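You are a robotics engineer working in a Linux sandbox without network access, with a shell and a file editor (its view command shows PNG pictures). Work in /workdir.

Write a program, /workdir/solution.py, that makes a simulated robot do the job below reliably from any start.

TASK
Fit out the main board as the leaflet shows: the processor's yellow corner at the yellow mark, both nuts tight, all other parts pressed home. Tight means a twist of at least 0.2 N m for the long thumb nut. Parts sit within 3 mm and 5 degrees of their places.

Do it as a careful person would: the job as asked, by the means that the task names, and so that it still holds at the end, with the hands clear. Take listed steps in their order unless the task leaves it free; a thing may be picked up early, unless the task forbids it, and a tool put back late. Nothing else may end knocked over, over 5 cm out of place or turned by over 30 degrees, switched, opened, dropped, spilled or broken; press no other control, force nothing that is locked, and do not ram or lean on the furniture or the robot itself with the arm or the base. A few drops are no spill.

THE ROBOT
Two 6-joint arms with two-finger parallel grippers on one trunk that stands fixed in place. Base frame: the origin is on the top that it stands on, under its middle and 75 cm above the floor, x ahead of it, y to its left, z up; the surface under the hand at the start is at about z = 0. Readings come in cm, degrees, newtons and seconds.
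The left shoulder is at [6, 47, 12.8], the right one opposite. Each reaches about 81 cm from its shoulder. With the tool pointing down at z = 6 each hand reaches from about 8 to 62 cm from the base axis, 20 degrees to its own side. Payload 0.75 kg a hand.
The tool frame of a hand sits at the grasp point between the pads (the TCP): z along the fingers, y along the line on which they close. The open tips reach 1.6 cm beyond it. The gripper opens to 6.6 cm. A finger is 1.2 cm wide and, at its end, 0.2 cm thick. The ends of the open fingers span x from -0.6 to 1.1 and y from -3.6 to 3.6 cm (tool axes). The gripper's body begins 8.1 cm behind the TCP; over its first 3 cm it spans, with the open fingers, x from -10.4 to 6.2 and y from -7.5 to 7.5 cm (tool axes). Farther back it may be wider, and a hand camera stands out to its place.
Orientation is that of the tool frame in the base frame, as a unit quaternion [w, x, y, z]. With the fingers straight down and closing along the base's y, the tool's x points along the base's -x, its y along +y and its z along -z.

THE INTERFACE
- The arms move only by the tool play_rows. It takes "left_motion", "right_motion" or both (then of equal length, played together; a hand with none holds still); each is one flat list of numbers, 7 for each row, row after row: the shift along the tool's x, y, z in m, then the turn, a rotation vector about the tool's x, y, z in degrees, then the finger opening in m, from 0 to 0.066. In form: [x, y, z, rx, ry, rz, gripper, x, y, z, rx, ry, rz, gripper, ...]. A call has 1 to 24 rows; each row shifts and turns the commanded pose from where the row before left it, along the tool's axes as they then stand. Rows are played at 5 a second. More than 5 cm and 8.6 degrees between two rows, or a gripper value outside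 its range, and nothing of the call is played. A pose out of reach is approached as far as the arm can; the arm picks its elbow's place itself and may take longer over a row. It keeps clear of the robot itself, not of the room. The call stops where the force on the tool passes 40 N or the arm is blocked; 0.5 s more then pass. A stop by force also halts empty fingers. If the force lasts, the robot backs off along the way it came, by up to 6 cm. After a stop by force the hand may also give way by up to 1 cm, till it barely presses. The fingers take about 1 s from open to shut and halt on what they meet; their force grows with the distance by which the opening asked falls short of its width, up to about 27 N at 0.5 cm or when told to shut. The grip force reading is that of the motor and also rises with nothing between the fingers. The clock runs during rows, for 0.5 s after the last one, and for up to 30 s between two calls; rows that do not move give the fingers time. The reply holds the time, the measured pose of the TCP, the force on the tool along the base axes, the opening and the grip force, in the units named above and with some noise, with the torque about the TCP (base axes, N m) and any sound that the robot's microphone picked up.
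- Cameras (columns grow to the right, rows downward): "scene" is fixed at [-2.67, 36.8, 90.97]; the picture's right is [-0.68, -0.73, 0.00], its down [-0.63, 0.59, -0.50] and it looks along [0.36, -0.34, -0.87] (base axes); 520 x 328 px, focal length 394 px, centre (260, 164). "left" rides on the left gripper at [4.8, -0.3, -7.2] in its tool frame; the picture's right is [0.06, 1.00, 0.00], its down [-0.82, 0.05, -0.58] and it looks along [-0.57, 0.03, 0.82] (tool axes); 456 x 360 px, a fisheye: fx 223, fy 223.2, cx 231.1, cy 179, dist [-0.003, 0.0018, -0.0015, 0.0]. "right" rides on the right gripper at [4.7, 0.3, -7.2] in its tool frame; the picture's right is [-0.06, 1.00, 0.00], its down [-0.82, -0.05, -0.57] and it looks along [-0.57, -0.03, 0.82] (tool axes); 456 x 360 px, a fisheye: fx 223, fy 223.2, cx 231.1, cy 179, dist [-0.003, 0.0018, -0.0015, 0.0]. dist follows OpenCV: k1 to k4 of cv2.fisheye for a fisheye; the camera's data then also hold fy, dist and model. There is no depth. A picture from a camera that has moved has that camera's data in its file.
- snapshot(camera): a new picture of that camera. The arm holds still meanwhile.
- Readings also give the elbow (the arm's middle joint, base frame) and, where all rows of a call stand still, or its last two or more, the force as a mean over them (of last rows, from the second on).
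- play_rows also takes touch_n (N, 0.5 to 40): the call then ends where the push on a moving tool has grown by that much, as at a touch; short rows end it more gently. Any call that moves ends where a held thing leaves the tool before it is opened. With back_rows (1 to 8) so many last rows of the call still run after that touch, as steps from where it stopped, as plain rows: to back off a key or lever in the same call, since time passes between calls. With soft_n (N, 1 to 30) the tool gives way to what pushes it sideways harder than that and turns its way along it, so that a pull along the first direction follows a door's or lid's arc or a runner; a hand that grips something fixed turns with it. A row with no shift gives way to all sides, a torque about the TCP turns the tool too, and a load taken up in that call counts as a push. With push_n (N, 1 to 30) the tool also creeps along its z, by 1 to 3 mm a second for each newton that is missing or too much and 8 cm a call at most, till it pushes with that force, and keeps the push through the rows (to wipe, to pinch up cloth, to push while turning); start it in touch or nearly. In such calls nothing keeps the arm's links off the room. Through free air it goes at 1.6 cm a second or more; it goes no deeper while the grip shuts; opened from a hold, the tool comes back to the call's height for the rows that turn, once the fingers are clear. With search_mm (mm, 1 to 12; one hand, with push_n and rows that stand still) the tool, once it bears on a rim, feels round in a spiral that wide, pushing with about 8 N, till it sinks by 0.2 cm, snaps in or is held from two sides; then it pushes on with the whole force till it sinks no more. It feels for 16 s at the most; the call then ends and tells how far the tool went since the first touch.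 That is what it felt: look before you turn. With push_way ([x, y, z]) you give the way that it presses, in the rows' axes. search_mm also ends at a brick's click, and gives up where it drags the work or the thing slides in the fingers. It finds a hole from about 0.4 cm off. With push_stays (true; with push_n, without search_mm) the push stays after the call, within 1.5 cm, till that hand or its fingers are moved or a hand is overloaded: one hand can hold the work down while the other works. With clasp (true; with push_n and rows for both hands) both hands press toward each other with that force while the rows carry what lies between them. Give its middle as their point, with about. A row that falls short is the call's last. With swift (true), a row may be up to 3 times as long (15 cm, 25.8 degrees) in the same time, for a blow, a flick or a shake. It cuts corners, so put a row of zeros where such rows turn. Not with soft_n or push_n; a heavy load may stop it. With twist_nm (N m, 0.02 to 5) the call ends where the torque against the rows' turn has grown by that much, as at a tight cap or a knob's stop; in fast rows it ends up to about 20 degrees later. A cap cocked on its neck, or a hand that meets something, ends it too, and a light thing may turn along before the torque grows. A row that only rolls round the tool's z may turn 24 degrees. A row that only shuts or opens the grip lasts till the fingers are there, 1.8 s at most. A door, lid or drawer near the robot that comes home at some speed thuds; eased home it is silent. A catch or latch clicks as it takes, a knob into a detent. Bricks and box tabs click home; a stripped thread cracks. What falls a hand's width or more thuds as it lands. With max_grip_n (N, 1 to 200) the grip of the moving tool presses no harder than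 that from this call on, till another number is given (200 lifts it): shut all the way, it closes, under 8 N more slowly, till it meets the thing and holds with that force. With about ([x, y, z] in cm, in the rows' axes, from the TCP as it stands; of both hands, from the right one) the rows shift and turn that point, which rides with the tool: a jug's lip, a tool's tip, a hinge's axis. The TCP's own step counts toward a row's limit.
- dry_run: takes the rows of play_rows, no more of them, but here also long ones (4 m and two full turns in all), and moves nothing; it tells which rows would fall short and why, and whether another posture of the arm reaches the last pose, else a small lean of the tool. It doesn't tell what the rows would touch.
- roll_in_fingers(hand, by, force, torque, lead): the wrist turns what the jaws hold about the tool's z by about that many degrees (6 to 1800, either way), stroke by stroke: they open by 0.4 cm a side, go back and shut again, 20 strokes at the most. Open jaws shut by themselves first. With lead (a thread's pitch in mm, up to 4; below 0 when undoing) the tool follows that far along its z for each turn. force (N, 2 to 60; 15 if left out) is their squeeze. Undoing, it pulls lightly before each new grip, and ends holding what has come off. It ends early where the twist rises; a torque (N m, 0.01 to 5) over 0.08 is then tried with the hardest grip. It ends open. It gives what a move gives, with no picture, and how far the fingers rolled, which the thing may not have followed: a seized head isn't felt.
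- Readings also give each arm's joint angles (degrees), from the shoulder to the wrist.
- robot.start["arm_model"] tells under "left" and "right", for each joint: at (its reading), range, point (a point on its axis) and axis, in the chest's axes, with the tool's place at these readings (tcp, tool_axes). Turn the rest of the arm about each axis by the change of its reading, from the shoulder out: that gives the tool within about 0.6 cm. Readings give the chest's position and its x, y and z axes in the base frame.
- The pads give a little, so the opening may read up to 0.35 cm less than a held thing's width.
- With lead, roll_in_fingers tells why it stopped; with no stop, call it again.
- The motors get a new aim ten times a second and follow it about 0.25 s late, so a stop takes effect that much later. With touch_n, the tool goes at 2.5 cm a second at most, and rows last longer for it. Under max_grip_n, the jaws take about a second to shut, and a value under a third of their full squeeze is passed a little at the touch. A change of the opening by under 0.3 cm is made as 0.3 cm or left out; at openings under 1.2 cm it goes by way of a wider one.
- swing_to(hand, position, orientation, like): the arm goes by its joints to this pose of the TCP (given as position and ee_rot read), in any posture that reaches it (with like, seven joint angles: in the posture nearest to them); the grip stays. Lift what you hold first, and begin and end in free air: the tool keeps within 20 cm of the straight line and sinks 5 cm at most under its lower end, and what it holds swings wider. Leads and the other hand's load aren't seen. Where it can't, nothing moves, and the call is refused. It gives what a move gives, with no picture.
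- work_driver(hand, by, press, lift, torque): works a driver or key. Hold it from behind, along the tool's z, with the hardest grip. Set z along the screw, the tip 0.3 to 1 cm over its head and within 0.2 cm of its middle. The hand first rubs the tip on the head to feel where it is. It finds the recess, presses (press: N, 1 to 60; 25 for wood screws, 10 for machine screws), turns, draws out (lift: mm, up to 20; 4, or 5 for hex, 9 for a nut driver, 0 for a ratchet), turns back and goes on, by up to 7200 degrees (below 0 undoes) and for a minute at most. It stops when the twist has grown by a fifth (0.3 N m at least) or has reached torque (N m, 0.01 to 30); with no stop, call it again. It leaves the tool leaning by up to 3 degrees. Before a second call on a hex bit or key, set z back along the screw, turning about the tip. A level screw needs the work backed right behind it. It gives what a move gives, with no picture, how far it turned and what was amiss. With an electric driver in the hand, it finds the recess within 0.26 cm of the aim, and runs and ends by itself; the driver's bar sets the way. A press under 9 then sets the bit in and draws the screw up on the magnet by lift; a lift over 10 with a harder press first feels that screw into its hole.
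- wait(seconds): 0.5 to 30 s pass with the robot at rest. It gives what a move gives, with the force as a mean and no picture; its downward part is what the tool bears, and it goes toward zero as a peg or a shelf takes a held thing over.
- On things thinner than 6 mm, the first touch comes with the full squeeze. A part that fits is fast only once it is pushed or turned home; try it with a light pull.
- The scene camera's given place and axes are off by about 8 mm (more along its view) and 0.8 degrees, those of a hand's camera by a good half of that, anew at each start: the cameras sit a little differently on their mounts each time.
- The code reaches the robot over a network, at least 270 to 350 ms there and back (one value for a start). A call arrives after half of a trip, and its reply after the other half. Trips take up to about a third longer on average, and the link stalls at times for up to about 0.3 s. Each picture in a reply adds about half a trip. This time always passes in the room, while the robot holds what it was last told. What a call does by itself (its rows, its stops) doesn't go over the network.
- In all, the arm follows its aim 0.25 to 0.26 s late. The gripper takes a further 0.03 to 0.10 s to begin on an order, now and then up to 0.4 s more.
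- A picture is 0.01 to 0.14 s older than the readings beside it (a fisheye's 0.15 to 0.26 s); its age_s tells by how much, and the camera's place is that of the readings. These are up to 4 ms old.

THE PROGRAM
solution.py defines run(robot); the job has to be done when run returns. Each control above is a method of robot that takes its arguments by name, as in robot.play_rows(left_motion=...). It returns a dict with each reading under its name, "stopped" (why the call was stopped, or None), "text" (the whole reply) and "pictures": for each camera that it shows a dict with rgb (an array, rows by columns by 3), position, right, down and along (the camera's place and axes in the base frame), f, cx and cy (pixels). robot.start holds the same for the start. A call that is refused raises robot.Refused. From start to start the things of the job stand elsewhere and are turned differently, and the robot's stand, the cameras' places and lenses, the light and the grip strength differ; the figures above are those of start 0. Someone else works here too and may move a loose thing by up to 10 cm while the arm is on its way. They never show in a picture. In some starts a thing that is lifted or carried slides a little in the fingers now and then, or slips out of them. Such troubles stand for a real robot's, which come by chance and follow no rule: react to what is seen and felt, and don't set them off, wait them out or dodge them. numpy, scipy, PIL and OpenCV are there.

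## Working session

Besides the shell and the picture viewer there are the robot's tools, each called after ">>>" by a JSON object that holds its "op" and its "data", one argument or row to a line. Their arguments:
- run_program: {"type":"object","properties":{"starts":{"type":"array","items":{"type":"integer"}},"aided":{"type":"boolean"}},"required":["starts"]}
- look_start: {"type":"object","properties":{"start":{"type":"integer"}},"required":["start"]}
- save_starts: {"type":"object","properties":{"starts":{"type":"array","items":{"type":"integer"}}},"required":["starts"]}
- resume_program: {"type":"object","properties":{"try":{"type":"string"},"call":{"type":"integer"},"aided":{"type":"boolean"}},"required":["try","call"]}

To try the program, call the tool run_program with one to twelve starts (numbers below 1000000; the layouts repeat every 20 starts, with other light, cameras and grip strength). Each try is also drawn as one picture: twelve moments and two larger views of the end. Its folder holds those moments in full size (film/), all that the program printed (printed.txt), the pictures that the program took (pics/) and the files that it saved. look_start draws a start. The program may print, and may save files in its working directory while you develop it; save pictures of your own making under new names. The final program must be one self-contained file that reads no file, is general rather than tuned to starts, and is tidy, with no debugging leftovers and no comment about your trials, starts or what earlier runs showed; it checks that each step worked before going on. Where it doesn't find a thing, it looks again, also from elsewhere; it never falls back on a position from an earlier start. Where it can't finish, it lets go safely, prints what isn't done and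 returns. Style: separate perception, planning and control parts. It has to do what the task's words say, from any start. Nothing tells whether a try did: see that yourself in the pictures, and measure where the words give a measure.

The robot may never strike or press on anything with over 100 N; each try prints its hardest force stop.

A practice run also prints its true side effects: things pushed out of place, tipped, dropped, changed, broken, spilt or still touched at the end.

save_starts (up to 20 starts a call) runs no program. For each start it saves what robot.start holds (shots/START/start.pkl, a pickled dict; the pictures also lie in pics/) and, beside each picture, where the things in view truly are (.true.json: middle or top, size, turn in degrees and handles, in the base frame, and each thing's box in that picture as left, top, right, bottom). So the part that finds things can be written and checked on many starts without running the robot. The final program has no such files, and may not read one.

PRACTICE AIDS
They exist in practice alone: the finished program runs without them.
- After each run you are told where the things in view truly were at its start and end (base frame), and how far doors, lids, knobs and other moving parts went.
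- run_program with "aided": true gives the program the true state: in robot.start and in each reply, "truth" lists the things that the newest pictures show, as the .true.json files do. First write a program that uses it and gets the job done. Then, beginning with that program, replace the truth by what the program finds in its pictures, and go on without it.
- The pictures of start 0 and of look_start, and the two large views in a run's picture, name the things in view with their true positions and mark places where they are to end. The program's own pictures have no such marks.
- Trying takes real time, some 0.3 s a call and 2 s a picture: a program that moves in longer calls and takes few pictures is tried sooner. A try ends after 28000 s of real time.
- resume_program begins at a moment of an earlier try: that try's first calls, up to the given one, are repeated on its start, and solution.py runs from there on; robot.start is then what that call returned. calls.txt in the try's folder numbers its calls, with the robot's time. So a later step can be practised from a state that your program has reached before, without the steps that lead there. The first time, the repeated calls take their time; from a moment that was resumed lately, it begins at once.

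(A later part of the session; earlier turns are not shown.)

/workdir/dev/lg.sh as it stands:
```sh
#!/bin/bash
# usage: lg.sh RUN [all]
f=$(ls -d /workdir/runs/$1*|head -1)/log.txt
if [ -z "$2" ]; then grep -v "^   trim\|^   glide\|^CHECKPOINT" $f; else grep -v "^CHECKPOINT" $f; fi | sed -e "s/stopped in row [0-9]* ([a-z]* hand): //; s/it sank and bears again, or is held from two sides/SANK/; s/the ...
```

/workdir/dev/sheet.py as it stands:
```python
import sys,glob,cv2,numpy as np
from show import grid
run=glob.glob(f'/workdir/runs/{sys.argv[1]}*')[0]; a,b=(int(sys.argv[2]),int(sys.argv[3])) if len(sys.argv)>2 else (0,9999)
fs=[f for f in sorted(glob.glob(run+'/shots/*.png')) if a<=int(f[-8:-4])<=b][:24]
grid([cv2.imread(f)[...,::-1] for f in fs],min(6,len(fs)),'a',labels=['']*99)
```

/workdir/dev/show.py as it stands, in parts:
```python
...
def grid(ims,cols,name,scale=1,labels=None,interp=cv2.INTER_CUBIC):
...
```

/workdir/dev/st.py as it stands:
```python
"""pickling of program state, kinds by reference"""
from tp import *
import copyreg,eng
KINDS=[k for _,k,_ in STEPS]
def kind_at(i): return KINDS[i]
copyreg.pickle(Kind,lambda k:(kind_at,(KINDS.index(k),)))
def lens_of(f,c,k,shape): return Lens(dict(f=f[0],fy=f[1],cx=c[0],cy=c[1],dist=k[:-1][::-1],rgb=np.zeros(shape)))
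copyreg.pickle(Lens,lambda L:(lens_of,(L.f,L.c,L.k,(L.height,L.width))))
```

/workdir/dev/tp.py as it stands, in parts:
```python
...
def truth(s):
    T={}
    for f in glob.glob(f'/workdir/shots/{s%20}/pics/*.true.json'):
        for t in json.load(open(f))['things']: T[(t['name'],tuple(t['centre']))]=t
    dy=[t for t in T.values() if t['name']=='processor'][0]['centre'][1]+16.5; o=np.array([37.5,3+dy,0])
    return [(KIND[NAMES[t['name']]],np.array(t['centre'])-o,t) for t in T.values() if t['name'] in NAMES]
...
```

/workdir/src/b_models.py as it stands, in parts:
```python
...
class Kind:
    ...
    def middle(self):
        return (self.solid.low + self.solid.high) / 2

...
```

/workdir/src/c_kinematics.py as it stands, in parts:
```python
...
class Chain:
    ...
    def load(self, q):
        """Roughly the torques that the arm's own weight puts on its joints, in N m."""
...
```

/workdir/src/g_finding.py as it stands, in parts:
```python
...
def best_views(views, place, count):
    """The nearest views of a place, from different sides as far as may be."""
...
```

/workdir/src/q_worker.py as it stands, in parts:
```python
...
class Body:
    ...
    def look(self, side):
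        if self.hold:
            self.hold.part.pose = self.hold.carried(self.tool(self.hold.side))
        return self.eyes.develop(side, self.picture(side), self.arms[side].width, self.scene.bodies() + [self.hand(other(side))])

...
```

```bash
cd /workdir; W=150 dev/lg.sh 022_start7 | sed -n '/STEP 1/,$p' | head -50; cd dev; python sheet.py 022_start6 61 170
```

```text
STEP 1 beeper call 60 t 130.7 14:15:09 rss 210 cpu 21 rows 86 snap 44
  at [11.85 18.78  1.49] up [-0.81 -0.59  0.01] True
 > 60 pick l w1.4 t21 c6.2
  confirm True True  [0.02 -0.01 0.01 | -0.5 -3.1 -1.3] T err[-0.15 0.07 -0.02] yaw -21/-23 tilt 90/90
  held  0.32 n 72  [-0.03 0.01 -0.02 | -7.0 -0.3 -0.2] w 1.26 T err[0.04 -0.00 0.02] yaw -23/-23 tilt 90/91
 > 69 stage l w1.4 t8 c4.3 @5,23 up[-0.5, 0.9, 0.0]
  held  0.51 n 68  [-0.01 -0.01 0.00 | 0.6 0.0 -0.2] w 1.26 T err[0.07 -0.04 -0.04] yaw -133/120 tilt 89/90
  confirm True True  [0.14 -0.15 0.01 | -0.7 0.0 0.8] T err[-0.00 -0.03 -0.03] yaw -60/121 tilt 90/90
  at [ 6.1  23.37  1.47] up [-0.51  0.86 -0.01] True
 > 78 pick l w1.4 t45 c2.5
  confirm True True  [0.01 0.00 -0.00 | -0.7 -0.3 -0.2] T err[0.01 -0.03 -0.03] yaw -60/-59 tilt 90/90
  held  0.49 n 73  [-0.02 0.00 -0.01 | -1.9 0.1 -1.9] w 1.28 T err[-0.01 0.01 -0.18] yaw -56/-60 tilt 91/90
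 > 87 seat l w1.4 t45lo c1.3
  held  0.65 n 64  [-0.00 -0.00 0.01 | 0.1 -0.3 -0.2] w 1.28 T err[-0.08 -0.03 0.09] yaw 51/90 tilt 1/1
   wriggle from [-0.01 -0.04 1.04 | 0.0 -0.0 0.0]
   wriggled to [-0.07 -0.07 0.67 | -0.8 0.6 0.4] False
  held  0.79 n 48  [-0.03 -0.01 -0.01 | 0.3 -0.1 0.2] w 1.26 T err[-0.07 -0.02 -0.05] yaw 51/90 tilt 0/1
   seek from [-0.11 -0.07 0.65 | -0.8 0.7 0.0]
   [98] {push_n: 9, search_mm: 3} SANK; SYNC  went: [2.02, 1.52, -0.98]
   sought to [1.85 1.41 -0.30 | -2.1 1.4 -0.8] False
  held  0.44 n 40 located False [0.26 -0.02 -0.88 | -9.0 -17.6 -8.8] w 1.28 T err[1.17 0.60 -0.28] yaw 78/103 tilt 72/20
!! 99 beeper: the part did not find its socket
  held  0.38 n 45  [-0.53 -0.00 0.17 | 0.1 -29.8 -0.1] w 1.28 T err[0.59 0.33 -0.18] yaw 76/108 tilt 72/49
 > 101 seat l w1.4 t3 c1.2
  held  0.40 n 36  [0.12 -0.01 -0.10 | -0.0 -8.5 -1.1] w 1.28 T err[-0.49 -0.04 0.44] yaw -141/-89 tilt 23/9
   wriggle from [0.00 -0.03 1.41 | -0.2 0.2 0.2]
   wriggled to [0.51 -0.11 1.10 | -1.1 -0.4 0.6] False
  held  0.31 n 44  [0.33 -0.01 0.14 | -3.2 12.8 15.0] w 1.26 T err[-0.70 -0.21 0.14] yaw -149/-105 tilt 2/12
   seek from [-0.13 -0.29 0.96 | -3.8 11.4 -15.2]
   [112] {push_n: 9, search_mm: 3} SANK; SYNC  went: [-2.91, -1.74, -1.12]
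   sought to [-3.09 -1.99 -0.14 | -3.7 12.0 -16.3] False
  held False sup 0.20 n 44   w 1.24 T err[-0.74 -0.12 -0.16] yaw -153/-106 tilt 3/12
!! 113 beeper: the part did not find its socket
  held False sup 0.20 n 41   w 1.24 T err[-0.77 -0.22 -0.13] yaw -153/-106 tilt 5/12
 > 115 seat l w1.4 t4 c4.2
  held False sup 0.29 n 36   w 1.24 T err[-0.42 0.69 -0.34] yaw 134/180 tilt 15/1
   wriggle from [0.13 -0.06 1.31 | -0.5 -0.4 0.3]
   wriggled to [0.25 -0.32 0.46 | -0.7 -0.6 0.0] False
  held False sup 0.28 n 50   w 1.24 T err[-0.34 0.54 -0.34] yaw 133/-180 tilt 7/1
   seek from [0.22 -0.32 0.46 | -0.7 -0.6 0.0]
   [126] {push_n: 9, search_mm: 3}   went: [-0.11, 0.12, -0.58]
   sought to [0.11 -0.26 -0.10 | -2.0 -0.8 0.2] False
  held  0.38 n 42  [-0.16 -0.03 -0.92 | 0.9 20.9 -1.6] w 1.26 T err[-0.31 0.53 -0.01] yaw 140/-178 tilt 17/19
!! 128 beeper: the part did not find its socket
  held  0.32 n 52  [0.37 -0.00 0.16 | -0.3 -3.9 -0.7] w 1.26 T err[-0.58 0.82 -0.21] yaw 139/-178 tilt 17/15
 > 130 stage l w1.4 t18lo c2.4 @6,24 up[0.0, 0.0, 1.0]
  held  0.46 n 43 located False [-0.22 0.00 -0.71 | 0.9 6.8 2.1] w 1.26 T err[0.25 0.74 0.52] yaw 92/133 tilt 4/7
  confirm False False  [0.00 0.00 0.00 | 0.0 0.0 0.0] T err[0.30 0.99 0.29] yaw 95/135 tilt 0/0
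!! 138 beeper: the part is not where it should be
 > locate 138 [ 5.999 23.587  2.188]
```

View /workdir/v/a.png

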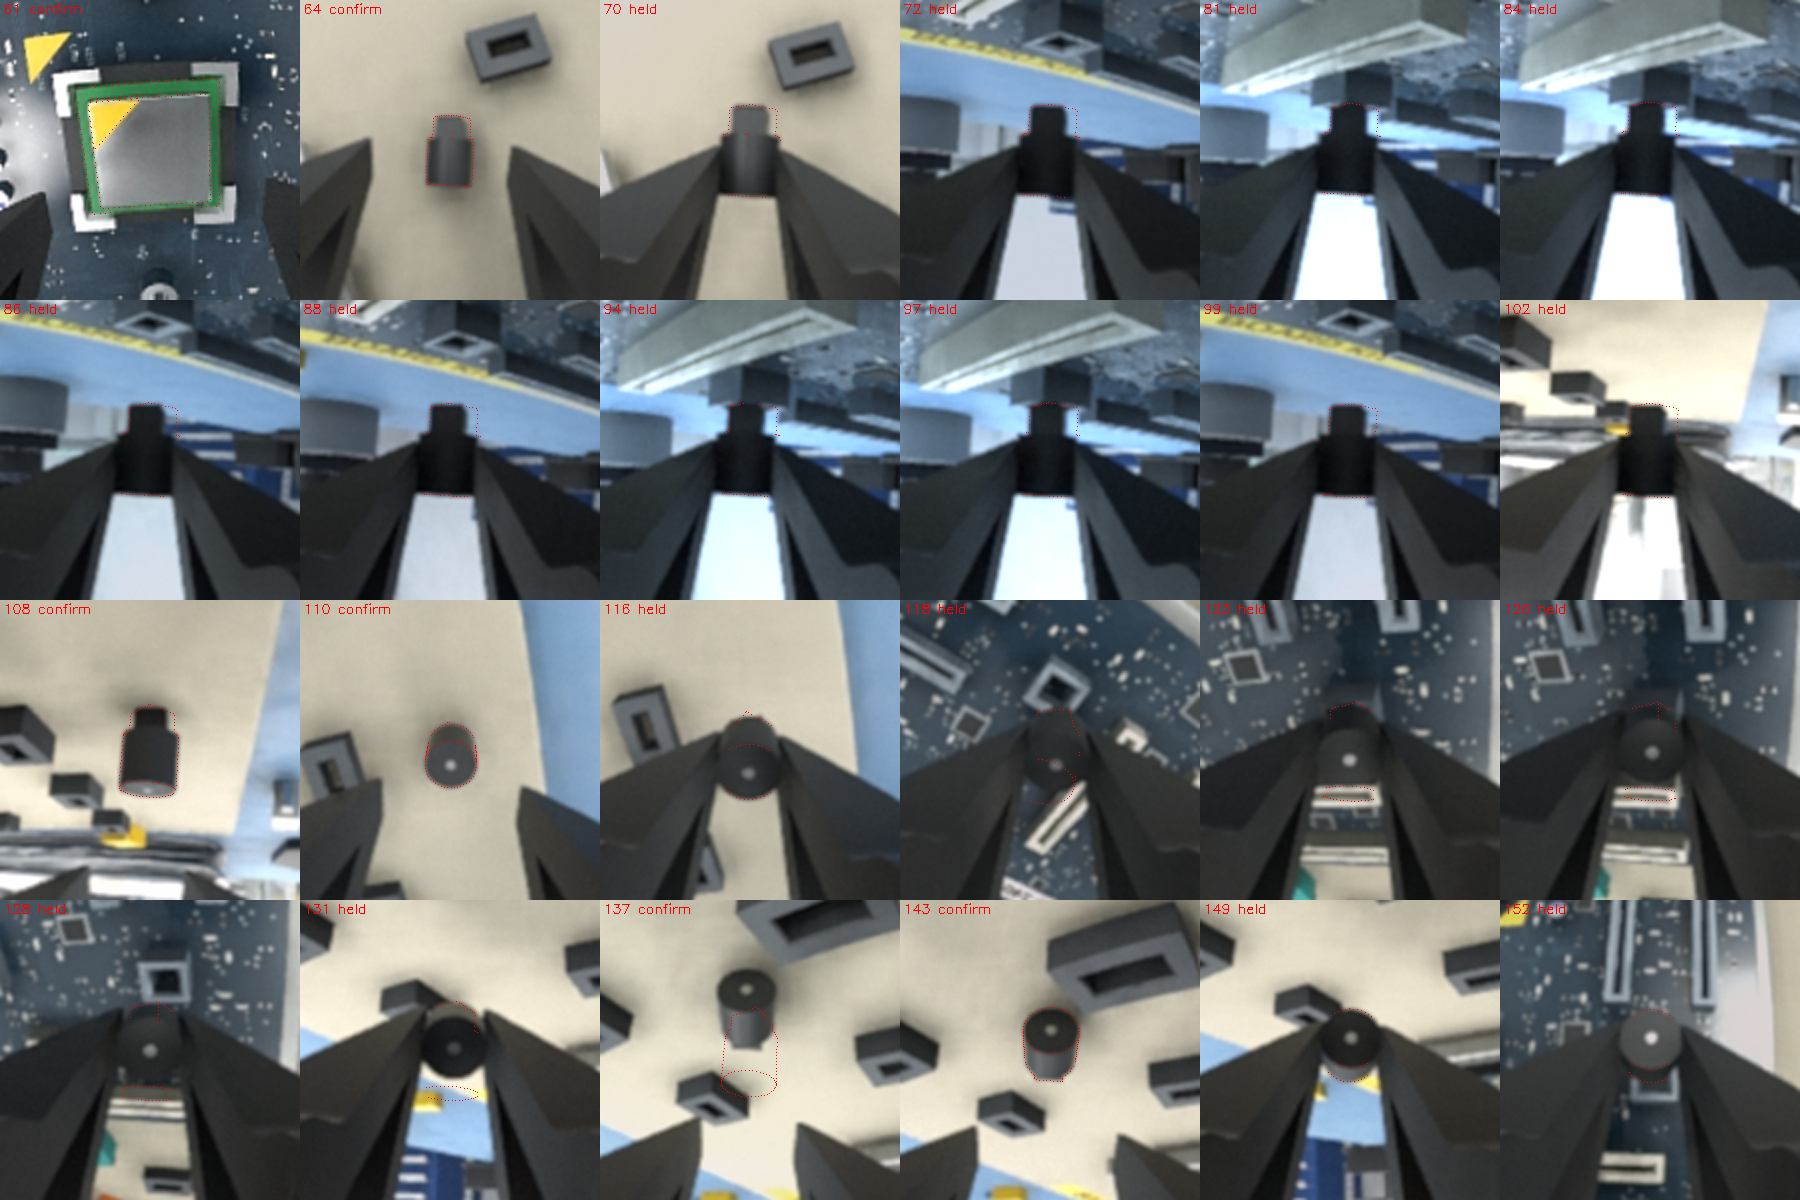

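```bash
cd /workdir; ls dev/*.pkl runs/*/survey.pkl 2>/dev/null | head -30; cat dev/redo.py; grep -l "chipset cooler" runs/01*/log.txt; cd dev; cat > t20.py <<'E'
import os; os.chdir('/tmp'); import sys; sys.path.insert(0,'/workdir/dev')
from h import *
ims=[];lab=[]
for s in (1,2,4,6,7,9):
    W,n,x=pickle.load(open(f'/workdir/runs/022_start{s}/cp_0.pkl','rb')); T=truth(s); out=[]
    for p in W.scene.parts:
        if p.pose is None: out.append(NAME[p.kind]+' MISSING'); continue
        m=p.middle(); d=min([np.linalg.norm(m-c) for kk,c,_ in T if kk is p.kind]+[99])
        if not p.sure or 0.2<d<99: out.append(f"{NAME[p.kind][:8]} {p.sure} d{d:.2f}")
    print(s,out)
    V=list({id(v):v for p in W.scene.parts for v in p.views}.values()); c=[c for k,c,_ in T if k is STEPS[2][1]][0]
    for v in best_views(V,c,3): ims.append(np.clip(look(v,c,2.2,300),0,255).astype(np.uint8)); lab.append(str(s))
grid(ims,6,'a',labels=lab)
E
python t20.py
```

```text
dev/boardP.pkl
dev/found.pkl
dev/found1.pkl
dev/other.pkl
dev/partobs.pkl
dev/px.pkl
dev/ref.pkl
dev/self.pkl
dev/sv0.pkl
dev/sv1.pkl
dev/sv12.pkl
dev/sv14.pkl
dev/sv18.pkl
dev/sv3.pkl
dev/sv4.pkl
dev/sv7.pkl
dev/sv9.pkl
runs/008_start0/survey.pkl
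runs/008_start12/survey.pkl
runs/009_start1/survey.pkl
runs/009_start14/survey.pkl
runs/009_start17/survey.pkl
runs/009_start18/survey.pkl
runs/009_start3/survey.pkl
runs/009_start4/survey.pkl
runs/009_start7/survey.pkl
runs/009_start9/survey.pkl
# replay the stored survey pictures through the present code
from tp import *
def picture(png):
    d=json.load(open(png[:-4]+'.json')); d=d.get('camera',d); d['rgb']=cv2.imread(png)[...,::-1].copy(); return d
class Fake: pass
def replay(folder,s):
    start=pickle.load(open(f'/workdir/shots/{s}/start.pkl','rb'))
    chains={side:Chain(start["arm_model"][side],np.array(start["chest position"])) for side in SIDES}
    E=Eyes(start,chains); P=[(f.split('_')[-1][:-4],picture(f)) for f in sorted(glob.glob(folder+'/pics/*.png')) if not os.path.basename(f).startswith('000')]
    for side in SIDES: E.see_fingers(side,start['pictures'][side],6.6)
    assert E.find_stand(*P[0],6.6)
    V=[E.develop(side,p,6.6,[]) for side,p in P]
    V=[E.develop(side,p,6.6,[],not v.located) for (side,p),v in zip(P,V)]
    B=Fake(); B.eyes=E; B.views=V; return B
if __name__=='__main__':
  for f in surveys():
    s=int(f.split('start')[1].split('/')[0])
    if s==17: continue
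    t=time.time(); B=replay(os.path.dirname(f),s); dump_views(B,f); print(s,''.join('L' if v.located else '-' for v in B.views),time.time()-t)
runs/010_start0/log.txt
1 ['chipset  False d0.10']
2 ['chipset  True d28.20', 'yellow p False d27.37']
4 []
6 ['green ca False d0.07']
7 []
9 []
```

```bash
cd /workdir; wc -l src/*.py dev/*.py | tail -80
```

```text
   185 src/a_geometry.py
   200 src/b_models.py
    90 src/c_kinematics.py
   167 src/d_camera.py
   251 src/e_calibration.py
   107 src/f_scene.py
   269 src/g_finding.py
    79 src/h_tracking.py
   103 src/j_room.py
    84 src/k_grasps.py
   173 src/l_plan.py
   117 src/p_arm.py
   159 src/q_worker.py
   109 src/r_skills.py
   149 src/s_fitting.py
    72 src/t_job.py
    70 dev/ba.py
   106 dev/base.py
    41 dev/boardfit.py
    62 dev/cal.py
     3 dev/ed.py
    71 dev/eng.py
    28 dev/exp1.py
    26 dev/fing.py
    35 dev/fix.py
    19 dev/fix2.py
     3 dev/fix3.py
    17 dev/fr.py
    19 dev/fr2.py
     8 dev/full.py
   110 dev/h.py
    39 dev/kfit.py
    26 dev/kfit2.py
    13 dev/mk.py
    51 dev/parts.py
    19 dev/redo.py
     5 dev/sheet.py
    20 dev/show.py
     8 dev/st.py
    66 dev/survey5.py
     6 dev/t1.py
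     9 dev/t10.py
    17 dev/t11.py
     8 dev/t12.py
    17 dev/t2.py
    13 dev/t20.py
     9 dev/t3.py
    11 dev/t4.py
     3 dev/t5.py
    23 dev/t6.py
    16 dev/t7.py
    19 dev/t8.py
     2 dev/t9.py
    25 dev/tc.py
    16 dev/tf.py
    26 dev/tp.py
    14 dev/tpl.py
  3413 total
```

View /workdir/v/a.png

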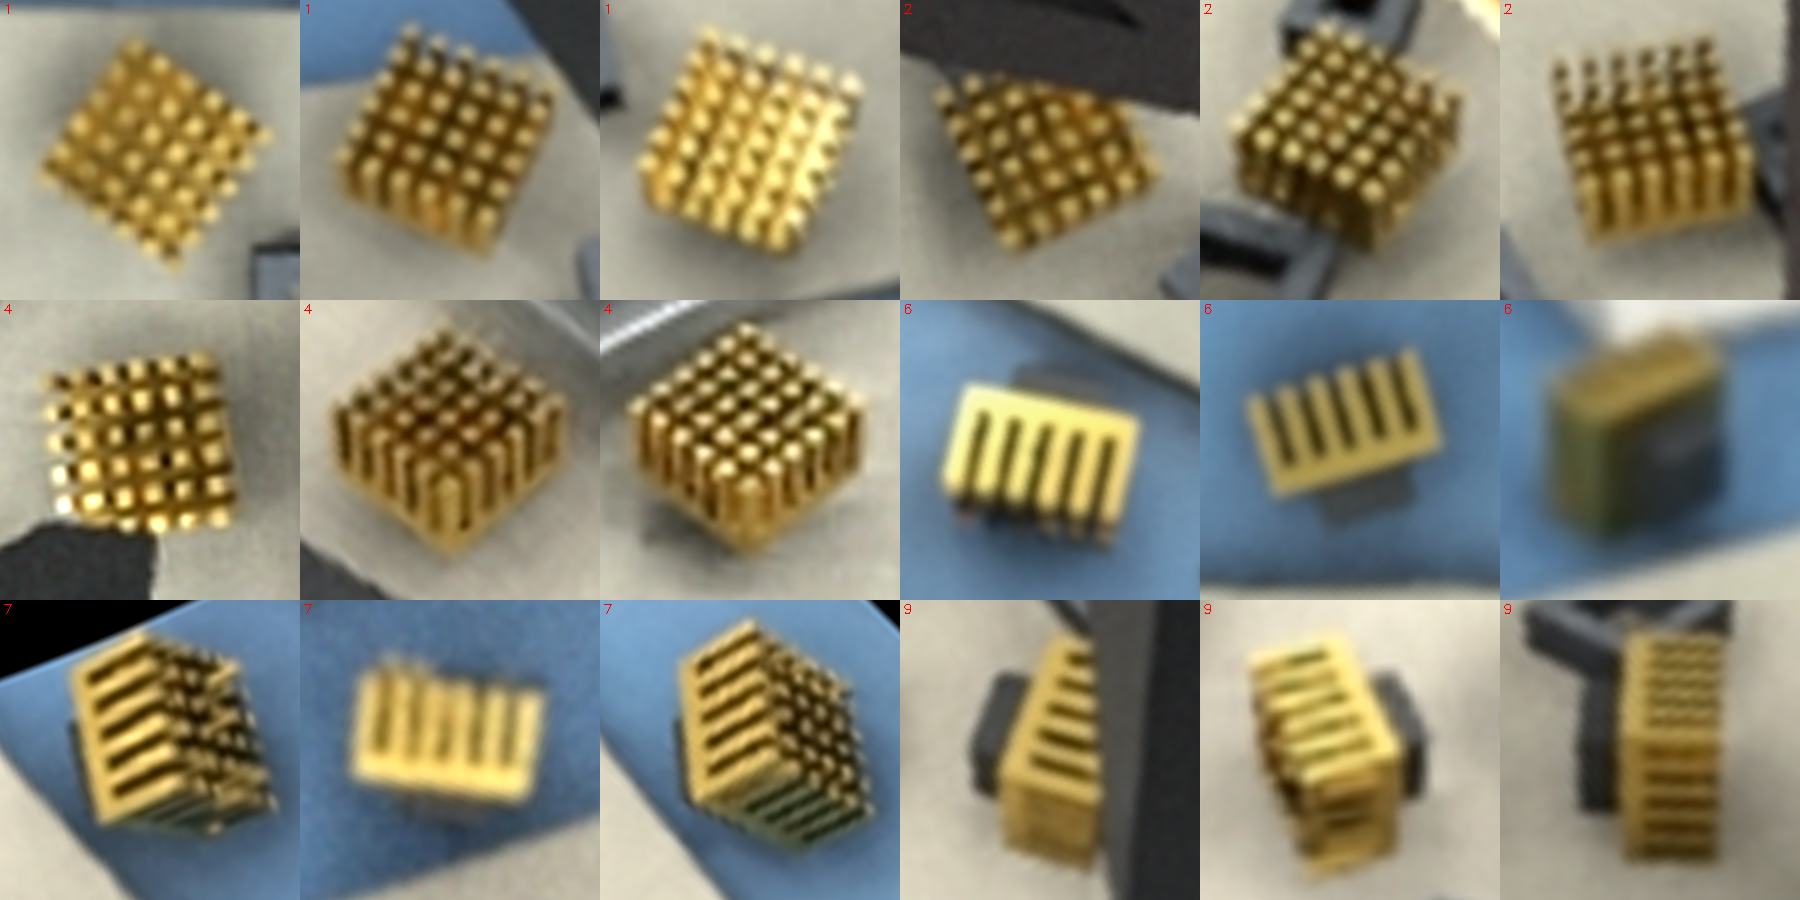

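```bash
cd /workdir/src; cat a_geometry.py b_models.py
```

```text
import functools
import itertools
import re
from dataclasses import dataclass, field

import cv2
import numpy as np
from scipy.spatial import ConvexHull
from scipy.spatial.transform import Rotation

# ======================================================================================
# Geometry. Lengths are in cm; a pose is a 4 x 4 matrix.
# ======================================================================================

X, Y, Z = np.eye(3)


def unit(v):
    v = np.asarray(v, float)
    return v / (np.linalg.norm(v, axis=-1, keepdims=True) + 1e-12)


def rot(v):
    """Rotation matrix of a rotation vector in radians."""
    return cv2.Rodrigues(np.asarray(v, float))[0]


def turn(axis, degrees):
    return rot(unit(axis) * np.radians(degrees))


def rotvec(R):
    return Rotation.from_matrix(R[:3, :3]).as_rotvec()


def angle(R):
    """Angle of a rotation in degrees."""
    return np.degrees(np.arccos(np.clip((np.trace(R[:3, :3]) - 1) / 2, -1, 1)))


def between(a, b):
    """Smallest rotation that turns direction a into direction b."""
    axis = np.cross(unit(a), unit(b))
    return rot(unit(axis) * np.arctan2(np.linalg.norm(axis), unit(a) @ unit(b)))


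def pose(R=np.eye(3), p=(0, 0, 0)):
    M = np.eye(4)
    M[:3, :3], M[:3, 3] = R, p
    return M


def shift(p):
    return pose(p=p)


def inv(M):
    return pose(M[:3, :3].T, -M[:3, :3].T @ M[:3, 3])


def apply(M, points):
    return np.asarray(points) @ M[:3, :3].T + M[:3, 3]


def nudge(M, d):
    """Pose M shifted by d[:3] and turned about its own origin by d[3:], in world axes."""
    return pose(rot(d[3:]) @ M[:3, :3], M[:3, 3] + d[:3])


def difference(A, B):
    """The nudge that takes B to A."""
    return np.r_[A[:3, 3] - B[:3, 3], rotvec(A[:3, :3] @ B[:3, :3].T)]


def blend(A, B, s):
    return nudge(A, s * difference(B, A))


class Piece:
    """A convex body between two rings of corners."""

    def __init__(self, low, high, colour):
        low, high = np.asarray(low, float), np.asarray(high, float)
        n = len(low)
        nxt = np.roll(np.arange(n), -1)
        self.colour = np.array(colour, float)
        self.corners = np.vstack([low, high])
        self.centre = self.corners.mean(0)
        self.radius = np.linalg.norm(self.corners - self.centre, axis=1).max()
        sides = np.cross(high[nxt] - low, high - low[nxt])
        caps = [np.cross(r - r[0], r[nxt] - r[0]).sum(0) for r in (low, high)]
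        normals = unit(np.vstack([sides, caps]))
        on = np.vstack([(low + high + low[nxt] + high[nxt]) / 4, low.mean(0), high.mean(0)])
        self.normals = normals * np.sign(((on - self.centre) * normals).sum(1))[:, None]
        self.offsets = (on * self.normals).sum(1)
        self.round = n > 8
        self.edges = [edge for i in range(n) for edge in (
            (i, nxt[i], i, n, False), (n + i, n + nxt[i], i, n + 1, False), (i, n + i, i, (i - 1) % n, self.round))]


def prism(outline, z0, z1, colour):
    outline = np.asarray(outline, float)
    return Piece(np.c_[outline, np.full(len(outline), z0)], np.c_[outline, np.full(len(outline), z1)], colour)


def box(x, y, length, width, z0, z1, colour):
    corners = np.array([[-1, -1], [1, -1], [1, 1], [-1, 1]]) * [length / 2, width / 2] + [x, y]
    return prism(corners, z0, z1, colour)


def disc(x, y, diameter, z0, z1, colour, sides=16):
    a = (np.arange(sides) + 0.5) * 2 * np.pi / sides
    return prism(np.c_[np.cos(a), np.sin(a)] * diameter / 2 * (1 + 3.3 / sides ** 2) + [x, y], z0, z1, colour)


def frame(x, y, length, width, wall, z0, z1, colour):
    """Four walls round a pocket; length and width are the outer ones."""
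    return [box(x + s * (length - wall) / 2, y, wall, width, z0, z1, colour) for s in (-1, 1)] + \
           [box(x, y + s * (width - wall) / 2, length, wall, z0, z1, colour) for s in (-1, 1)]


class Solid:
    """A union of convex pieces, with points spread along its edges."""

    def __init__(self, pieces, spacing=0.15):
        self.pieces = pieces
        self.corners = np.vstack([p.corners for p in pieces])
        self.low, self.high = self.corners.min(0), self.corners.max(0)
        self.centres = np.array([p.centre for p in pieces])
        self.radii = np.array([p.radius for p in pieces])
        self.radius = np.linalg.norm(self.corners, axis=1).max()
        rows, first = [], 0
        for piece in pieces:
            for i, j, a, b, smooth in piece.edges:
                count = max(1, round(np.linalg.norm(piece.corners[i] - piece.corners[j]) / spacing))
                rows += [(first + i, first + j, (k + 0.5) / count, smooth, *piece.normals[a], *piece.normals[b])
                         for k in range(count)]
            first += len(piece.corners)
        rows = np.array(rows)
        self.ends, self.share, self.smooth = rows[:, :2].astype(int), rows[:, 2:3], rows[:, 3] > 0
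        self.flanks = rows[:, 4:].reshape(-1, 2, 3)
        start, end = self.corners[self.ends[:, 0]], self.corners[self.ends[:, 1]]
        self.points, self.tangents = start + self.share * (end - start), unit(end - start)

    def clearance(self, points, reach=3.0):
        """Roughly how far each point (own axes) is from the solid, up to reach; below 0 inside."""
        gap = np.full(len(points), reach)
        low, high = points.min(0) - reach, points.max(0) + reach
        for piece in self.pieces:
            if (piece.corners.max(0) > low).all() and (piece.corners.min(0) < high).all():
                gap = np.minimum(gap, (points @ piece.normals.T - piece.offsets).max(1))
        return gap


@dataclass
class Hits:
    """What rays meet first: distance, index of the body, its colour, the face's normal and a number for the face."""
    depth: np.ndarray
    body: np.ndarray
    colour: np.ndarray
    normal: np.ndarray
    face: np.ndarray


def cast(bodies, origin, rays):
    """Casts unit rays from one origin at (solid, pose) pairs."""
    n = len(rays)
    hits = Hits(np.full(n, 1e3), np.full(n, -1), np.full((n, 3), 255.0), np.zeros((n, 3)), np.full(n, -1))
    for index, (solid, M) in enumerate(bodies):
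        o, v = apply(inv(M), origin), rays @ M[:3, :3]
        towards = solid.centres - o
        cone = np.sqrt(np.maximum((towards ** 2).sum(1) - solid.radii ** 2, 0))
        near = towards @ v.T >= np.where(cone > 0, cone, -1e3)[:, None]
        for k in np.flatnonzero(near.any(1)):
            piece, chosen = solid.pieces[k], np.flatnonzero(near[k])
            slope = piece.normals @ v[chosen].T
            t = (piece.offsets - piece.normals @ o)[:, None] / np.where(np.abs(slope) < 1e-9, 1e-9, slope)
            entry = np.where(slope <= -1e-9, t, -1e3)
            enter = entry.max(0)
            ok = (enter > 0) & (enter < np.where(slope > -1e-9, t, 1e3).min(0)) & (enter < hits.depth[chosen])
            side, chosen = entry[:, ok].argmax(0), chosen[ok]
            hits.depth[chosen], hits.body[chosen], hits.colour[chosen] = enter[ok], index, piece.colour
            hits.normal[chosen] = piece.normals[side] @ M[:3, :3].T
            hits.face[chosen] = (index * 256 + k) * 32 + side
    return hits
# ======================================================================================
# Models. The world frame is the kit's: its origin lies on the table under the middle of
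# the board, x runs toward the leaflet, y toward the card slots, z up.
# ======================================================================================

MAT_TOP, BOARD_TOP = 0.8, 3.0

TABLE, MAT, LAMINATE = (122, 160, 195), (200, 194, 175), (68, 84, 98)
SLATE, STEEL, IVORY, GOLD = (140, 154, 167), (205, 209, 211), (222, 220, 210), (205, 172, 80)
GREY, BLACK, WHITE, SILVER = (105, 110, 114), (66, 68, 69), (240, 240, 238), (180, 185, 187)
YELLOW, BRASS, BRONZE, ORANGE = (248, 215, 72), (205, 168, 75), (185, 148, 66), (245, 145, 65)
RED, GREEN, TEAL, BLUE, PURPLE = (208, 80, 75), (75, 158, 95), (64, 183, 179), (92, 136, 215), (150, 103, 205)


def board_pieces():
    z = BOARD_TOP
    pieces = [box(0, 0, 19.0, 24.4, z - 0.16, z, LAMINATE), box(0, 0, 20.4, 25.8, MAT_TOP, 2.0, (160, 163, 160))]
    for y in (10.48, 7.27, 4.06):
        pieces += frame(6.65, y, 2.2, 1.2, 0.25, z, z + 0.76, SLATE)
    for y in (-0.77, -4.48, -8.19):
        pieces += frame(8.14, y, 1.03, 1.8, 0.25, z, z + 0.76, STEEL)
    pieces += frame(0.44, 4.04, 2.0, 2.0, 0.24, z, z + 0.76, SLATE) + frame(-5.98, 4.74, 1.4, 1.4, 0.24, z, z + 0.76, SLATE)
    for y in (10.47, 7.46):
        pieces += frame(-3.48, y, 5.7, 0.82, 0.3, z, z + 0.7, IVORY)
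    for x in (-4.68, -7.48):
        pieces += frame(x, -4.49, 0.8, 13.6, 0.26, z, z + 0.7, SLATE)
    pieces += [box(2.25, -4.49, 4.82, 4.82, z, z + 0.38, (75, 75, 78)), box(2.25, -4.49, 3.22, 3.22, z, z + 0.39, GOLD)]
    for a, b in itertools.product((-1, 1), repeat=2):
        pieces += [box(2.25 + 2.24 * a, -4.49 + 1.8 * b, 0.36, 1.23, z + 0.38, z + 0.68, STEEL),
                   box(2.25 + 1.8 * a, -4.49 + 2.24 * b, 1.23, 0.36, z + 0.38, z + 0.68, STEEL)]
    for y in (0.51, -9.49):
        pieces += [disc(2.25, y, 1.2, z, z + 0.9, (190, 192, 196)), disc(2.25, y, 0.57, z, z + 2.4, (200, 200, 205))]
    pieces += [box(2.44, 9.26, 1.16, 3.26, z, z + 0.01, WHITE),
               prism([(-0.98, -1.06), (-0.98, -2.43), (0.39, -1.06)], z, z + 0.01, YELLOW)]
    for y in -1.2 - 1.1 * np.arange(7):
        pieces += [disc(-2.36, y, 0.66, z, z + 0.76, (50, 55, 70), 10), disc(-2.36, y, 0.66, z + 0.76, z + 0.78, (200, 205, 230), 10)]
    return pieces


def mat_pieces():
    z = MAT_TOP
    pieces = [box(-1.5, 0, 32, 74, 0, z, MAT), box(-15.95, 0, 1.85, 15, z, z + 0.01, (228, 218, 107))]
    holders = [(-11, y, 1.55, 2.3) for y in (20, 26, 32)] + [(-4, y, 2.7, 1.7) for y in (20, 26, 32)]
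    for x, y, length, width in holders + [(3.5, 20, 1.9, 1.9), (9.5, 20, 2.5, 2.5)]:
        pieces += frame(x, y, length, width, 0.49, z, z + 0.86, GREY)
    for y in (28, 33.5):
        pieces += frame(7, y, 7.5, 1.3, 0.51, z, z + 0.7, GREY)
        pieces += [box(7 + 3.4 * a, y + 0.3 * b, 0.78, 0.38, z, z + 2.05, GREY) for a in (-1, 1) for b in (-1, 1)]
    for x in (-9.5, -14.1):
        pieces += [box(x, -25, 1.2, 13.9, z, z + 0.7, BLACK)]
        pieces += [box(x + 0.58 * a, -25 + 6.13 * b, 0.4, 0.8, z, z + 2.17, BLACK) for a in (-1, 1) for b in (-1, 1)]
    pieces += [box(-3.9, -19.5, 2.4, 2.4, z, z + 0.8, GREY)]
    return pieces + [disc(2.5, y, 0.5, z, z + 1.15, GREY) for y in (-17.5, -22.7)]


KIT = Solid(board_pieces() + mat_pieces(), 0.3)
STANDS = Solid([disc(3, 0, 15, 0, 8, BLACK), disc(3, 0, 7, 0, 60, BLACK)] + [disc(6, y, 20, 0, 16, BLACK) for y in (-47, 47)], 100)
GROUND = [(Solid([box(0, 0, 200, 300, -1, 0, TABLE)], 1000), np.eye(4))]

# The hand, in the tool's frame. A finger's sections are z, then x from and to, then y from and to, counted from the opening.
TIP = np.array([0.35, 0, 1.58])
CAMERA_PLACE = np.array([4.8, 0, -7.2])
WIDEST = 6.6
FINGER = np.array([(1.58, -0.16, 0.86, 0.02, 0.2), (-3.0, -1.9, 1.72, 0.39, 2.07), (-4.2, -2.5, 2.6, 0.48, 2.5),
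                   (-5.4, -2.9, 2.8, 0.56, 2.7), (-7.7, -2.3, 2.2, 0.6, 2.7)])
HAND_BODY = [box(0, 0, 5.2, 14.8, -10.0, -7.7, BLACK), box(-0.9, -0.2, 5.4, 4.4, -13.5, -10.0, BLACK),
             disc(0, 0, 7.6, -22.0, -13.5, BLACK, 8),
             Piece(*[[(5.7, y, -7.4), (6.5, y, -8.8), (5.2, y, -9.7), (4.3, y, -8.3)] for y in (-1.0, 1.0)], BLACK),
             Piece(*[[(-10.6, y, -9.6), (-11.8, y, -12.0), (-7.6, y, -14.0), (-3.6, y, -13.6), (-3.6, y, -11.6)]
                     for y in (-2.3, 2.3)], BLACK)]


def finger_pieces(opening, sections=FINGER):
    rings = [[[(x, s * (opening / 2 + y), z) for x, y in ((x0, y0), (x1, y0), (x1, y1), (x0, y1))]
              for z, x0, x1, y0, y1 in sections] for s in (-1, 1)]
    return [Piece(a, b, (45, 45, 47)) for finger in rings for a, b in zip(finger, finger[1:])]


@dataclass(eq=False)
class Kind:
    """A kind of part. Its origin is the middle of its underside, and seated its axes are the kit's.

    grips: where fingers can pinch it, as middle, closing axis and width. turns: how many ways round it fits.
    entry: how far above its seat it first meets its socket. tell: the colour that gives it away.
    forces: the pushes to try till it snaps home. packed: the places in the kit that are made for it."""
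    solid: Solid
    tell: tuple
    grips: list
    turns: int
    entry: float
    forces: tuple = (10, 16)
    packed: list = field(default_factory=list)

    def symmetries(self):
        return np.array([pose(turn(Z, 360 * k / self.turns)) for k in range(self.turns)])

    def middle(self):
        return (self.solid.low + self.solid.high) / 2

    def rolls(self):
        return self.solid.pieces[0].round

    def rests(self):
        """The poses in which it stands firmly on level ground at z = 0, with its middle over the origin."""
        rests = []
        for *down, offset in ConvexHull(self.solid.corners).equations:
            R = between(down, -Z) if down[2] < 0.999 else turn(X, 180)
            if all(M[2, :3] @ S[:3, :3] @ R[2] < 0.995 for M in rests for S in self.symmetries()) and self.firmness(R) > 0.11:
                rests.append(pose(R, [*(-R @ self.middle())[:2], -offset]))
        return rests

    def firmness(self, R):
        """The slope at which it tips over when it stands turned by R."""
        volumes = [ConvexHull(piece.corners).volume for piece in self.solid.pieces]
        corners = (self.solid.corners - np.average(self.solid.centres, 0, volumes)) @ R.T
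        base = cv2.convexHull(corners[corners[:, 2] < corners[:, 2].min() + 0.02, :2].astype(np.float32))
        return cv2.pointPolygonTest(base, (0, 0), True) / -corners[:, 2].min()


def module(colour):
    pieces = [box(0, 0, 2.18, 1.32, 0.7, 2.3, colour), box(0, 0, 1.6, 0.58, 0, 0.7, BLACK)]
    return Kind(Solid(pieces), colour, [((0, 0, 1.55), X, 2.18), ((0, 0, 1.55), Y, 1.32), ((0, 0, 1.15), Z, 2.3)], 2, 0.7)


def plug(colour):
    pieces = [box(0, 0, 1.13, 1.7, 0.68, 3.05, colour), box(0, 0, 0.46, 1.22, 0, 0.68, SILVER)]
    return Kind(Solid(pieces), colour, [((0, 0, 2.0), X, 1.13), ((0, 0, 2.0), Y, 1.7), ((0, 0, 1.52), Z, 3.05)], 2, 0.7)


def card(colour):
    pieces = [box(0, 0, 7.6, 0.15, 0.59, 4.6, colour), box(0, 0, 7.6, 0.78, 4.6, 5.4, colour), box(0, 0, 5.0, 0.15, 0, 0.59, GOLD),
              box(2.9, -0.66, 1.8, 1.18, 2.65, 4.37, SILVER), box(-1.2, -0.12, 1.6, 0.1, 1.77, 3.37, BLACK),
              box(-0.94, 0.12, 1.0, 0.1, 1.7, 2.7, BLACK)]
    grips = [((x, 0, 4.9), Y, 0.78) for x in (-2.8, -1.4, 0, 2.8)] + [((x, 0, 2.7), Z, 5.4) for x in (-1.8, 0, 1.8)]
    grips += [((x, 0, 3.0), Z, 4.81) for x in (-3.25, 3.25)] + [((2.9, -0.65, 3.5), X, 1.8)]
    return Kind(Solid(pieces, 0.2), colour, grips, 1, 0.6, (12, 18), [(7, y, 1.0) for y in (28, 33.5)])


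def processor():
    corner = prism([(-1.56, 1.56), (-1.56, 0.21), (-0.21, 1.56)], 0.17, 0.51, YELLOW)
    pieces = [box(0, 0, 3.8, 3.8, 0, 0.17, GREEN), box(0, 0, 3.14, 3.14, 0.17, 0.5, SILVER), corner]
    return Kind(Solid(pieces), GREEN, [((0, 0, 0.1), axis, 3.8) for axis in (X, Y)], 1, 0.3, (), [(-3.9, -19.5, 1.6)])


def beeper():
    pieces = [disc(0, 0, 1.38, 0.68, 2.08, BLACK, 24), box(0, 0, 0.8, 0.8, 0, 0.68, BLACK)]
    return Kind(Solid(pieces, 0.1), BLACK, [((0, 0, 1.45), turn(Z, a) @ X, 1.38) for a in range(0, 90, 15)], 4, 0.7)


def cooler():
    pieces = [box(0, 0, 2.4, 2.4, 0.7, 2.08, BRONZE), box(0, 0, 1.4, 1.4, 0, 0.7, BLACK)]
    return Kind(Solid(pieces, 0.1), BRONZE, [((0, 0, 1.4), X, 2.4), ((0, 0, 1.04), Z, 2.08)], 4, 0.7)


def heat_sink():
    pieces = frame(0, 0, 6.03, 6.03, 0.28, 2.65, 2.97, STEEL) + [box(0, 0, 5.9, 5.7, 0.4, 2.65, GREY), box(0, 0, 1.8, 12, 0, 0.4, STEEL)]
    pieces += [box(0, 0, 6.03, 6.03, 0, 0.4, STEEL)] + [box(0, y, 6.03, 0.16, 0.4, 2.65, STEEL) for y in (-2.935, 2.935)]
    pieces += [disc(0, y, 0.7, 0, 0.41, GREY, 10) for y in (-5, 5)]
    return Kind(Solid(pieces, 0.25), SILVER, [((0, 0, 1.8), axis, 6.03) for axis in (X, Y)], 2, 1.5, ())


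def nut():
    pieces = [disc(0, 0, 2.4, 2.6, 3.7, BRASS, 24), disc(0, 0, 1.37, 0, 2.6, BRASS, 24), disc(0, 0, 0.6, -0.001, 3.701, (60, 45, 20), 10)]
    return Kind(Solid(pieces), BRASS, [((0, 0, 3.15), X, 2.4), ((0, 0, 1.5), X, 1.37)], 24, 1.0, (), [(2.5, y, 0.8) for y in (-17.5, -22.7)])


def fan():
    pieces = [box(0, 0, 5.4, 5.4, 0, 1.48, BLACK), disc(0, 0, 1.6, 0.1, 1.49, WHITE)]
    return Kind(Solid(pieces, 0.2), BLACK, [((0, 0, 0.85), X, 5.4)], 4, 0.4)


def memory():
    pieces = [box(0, 0, 0.72, 13.25, 0.65, 3.3, BLUE), box(0, 0, 0.15, 13.0, 0, 0.65, GOLD), box(0, -4.21, 0.74, 3.04, 1.8, 3.31, WHITE)]
    grips = [((0, y, 2.5), X, 0.72) for y in (-3, 0, 3)] + [((0, y, 1.65), Z, 3.3) for y in (-3, 0, 3)]
    return Kind(Solid(pieces, 0.3), BLUE, grips, 1, 0.65, (16, 24), [(x, -25, 1.0) for x in (-9.5, -14.1)])


PROCESSOR, SINK, NUT, FAN, MEMORY, YELLOW_PLUG = processor(), heat_sink(), nut(), fan(), memory(), plug(YELLOW)

# The leaflet's steps in their order: name, kind and seat.
STEPS = [
    ("processor", PROCESSOR, (2.25, -4.49, 3.39)),
    ("beeper", beeper(), (-5.98, 4.74, 3.06)),
    ("chipset cooler", cooler(), (0.44, 4.04, 3.06)),
    ("teal module", module(TEAL), (6.65, 4.06, 3.06)),
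    ("purple module", module(PURPLE), (6.65, 7.27, 3.06)),
    ("orange module", module(ORANGE), (6.65, 10.48, 3.06)),
    ("white plug", plug(WHITE), (8.14, -8.19, 3.06)),
    ("first yellow plug", YELLOW_PLUG, (8.14, -4.48, 3.06)),
    ("second yellow plug", YELLOW_PLUG, (8.14, -0.77, 3.06)),
    ("heat sink", SINK, (2.25, -4.49, 3.9)),
    ("first nut", NUT, (2.25, 0.51, 4.4)),
    ("second nut", NUT, (2.25, -9.49, 4.4)),
    ("fan", FAN, (2.25, -4.49, 6.5)),
    ("first memory module", MEMORY, (-4.68, -4.49, 3.06)),
    ("second memory module", MEMORY, (-7.48, -4.49, 3.06)),
    ("red card", card(RED), (-3.48, 7.46, 3.15)),
    ("green card", card(GREEN), (-3.48, 10.47, 3.15)),
]
```

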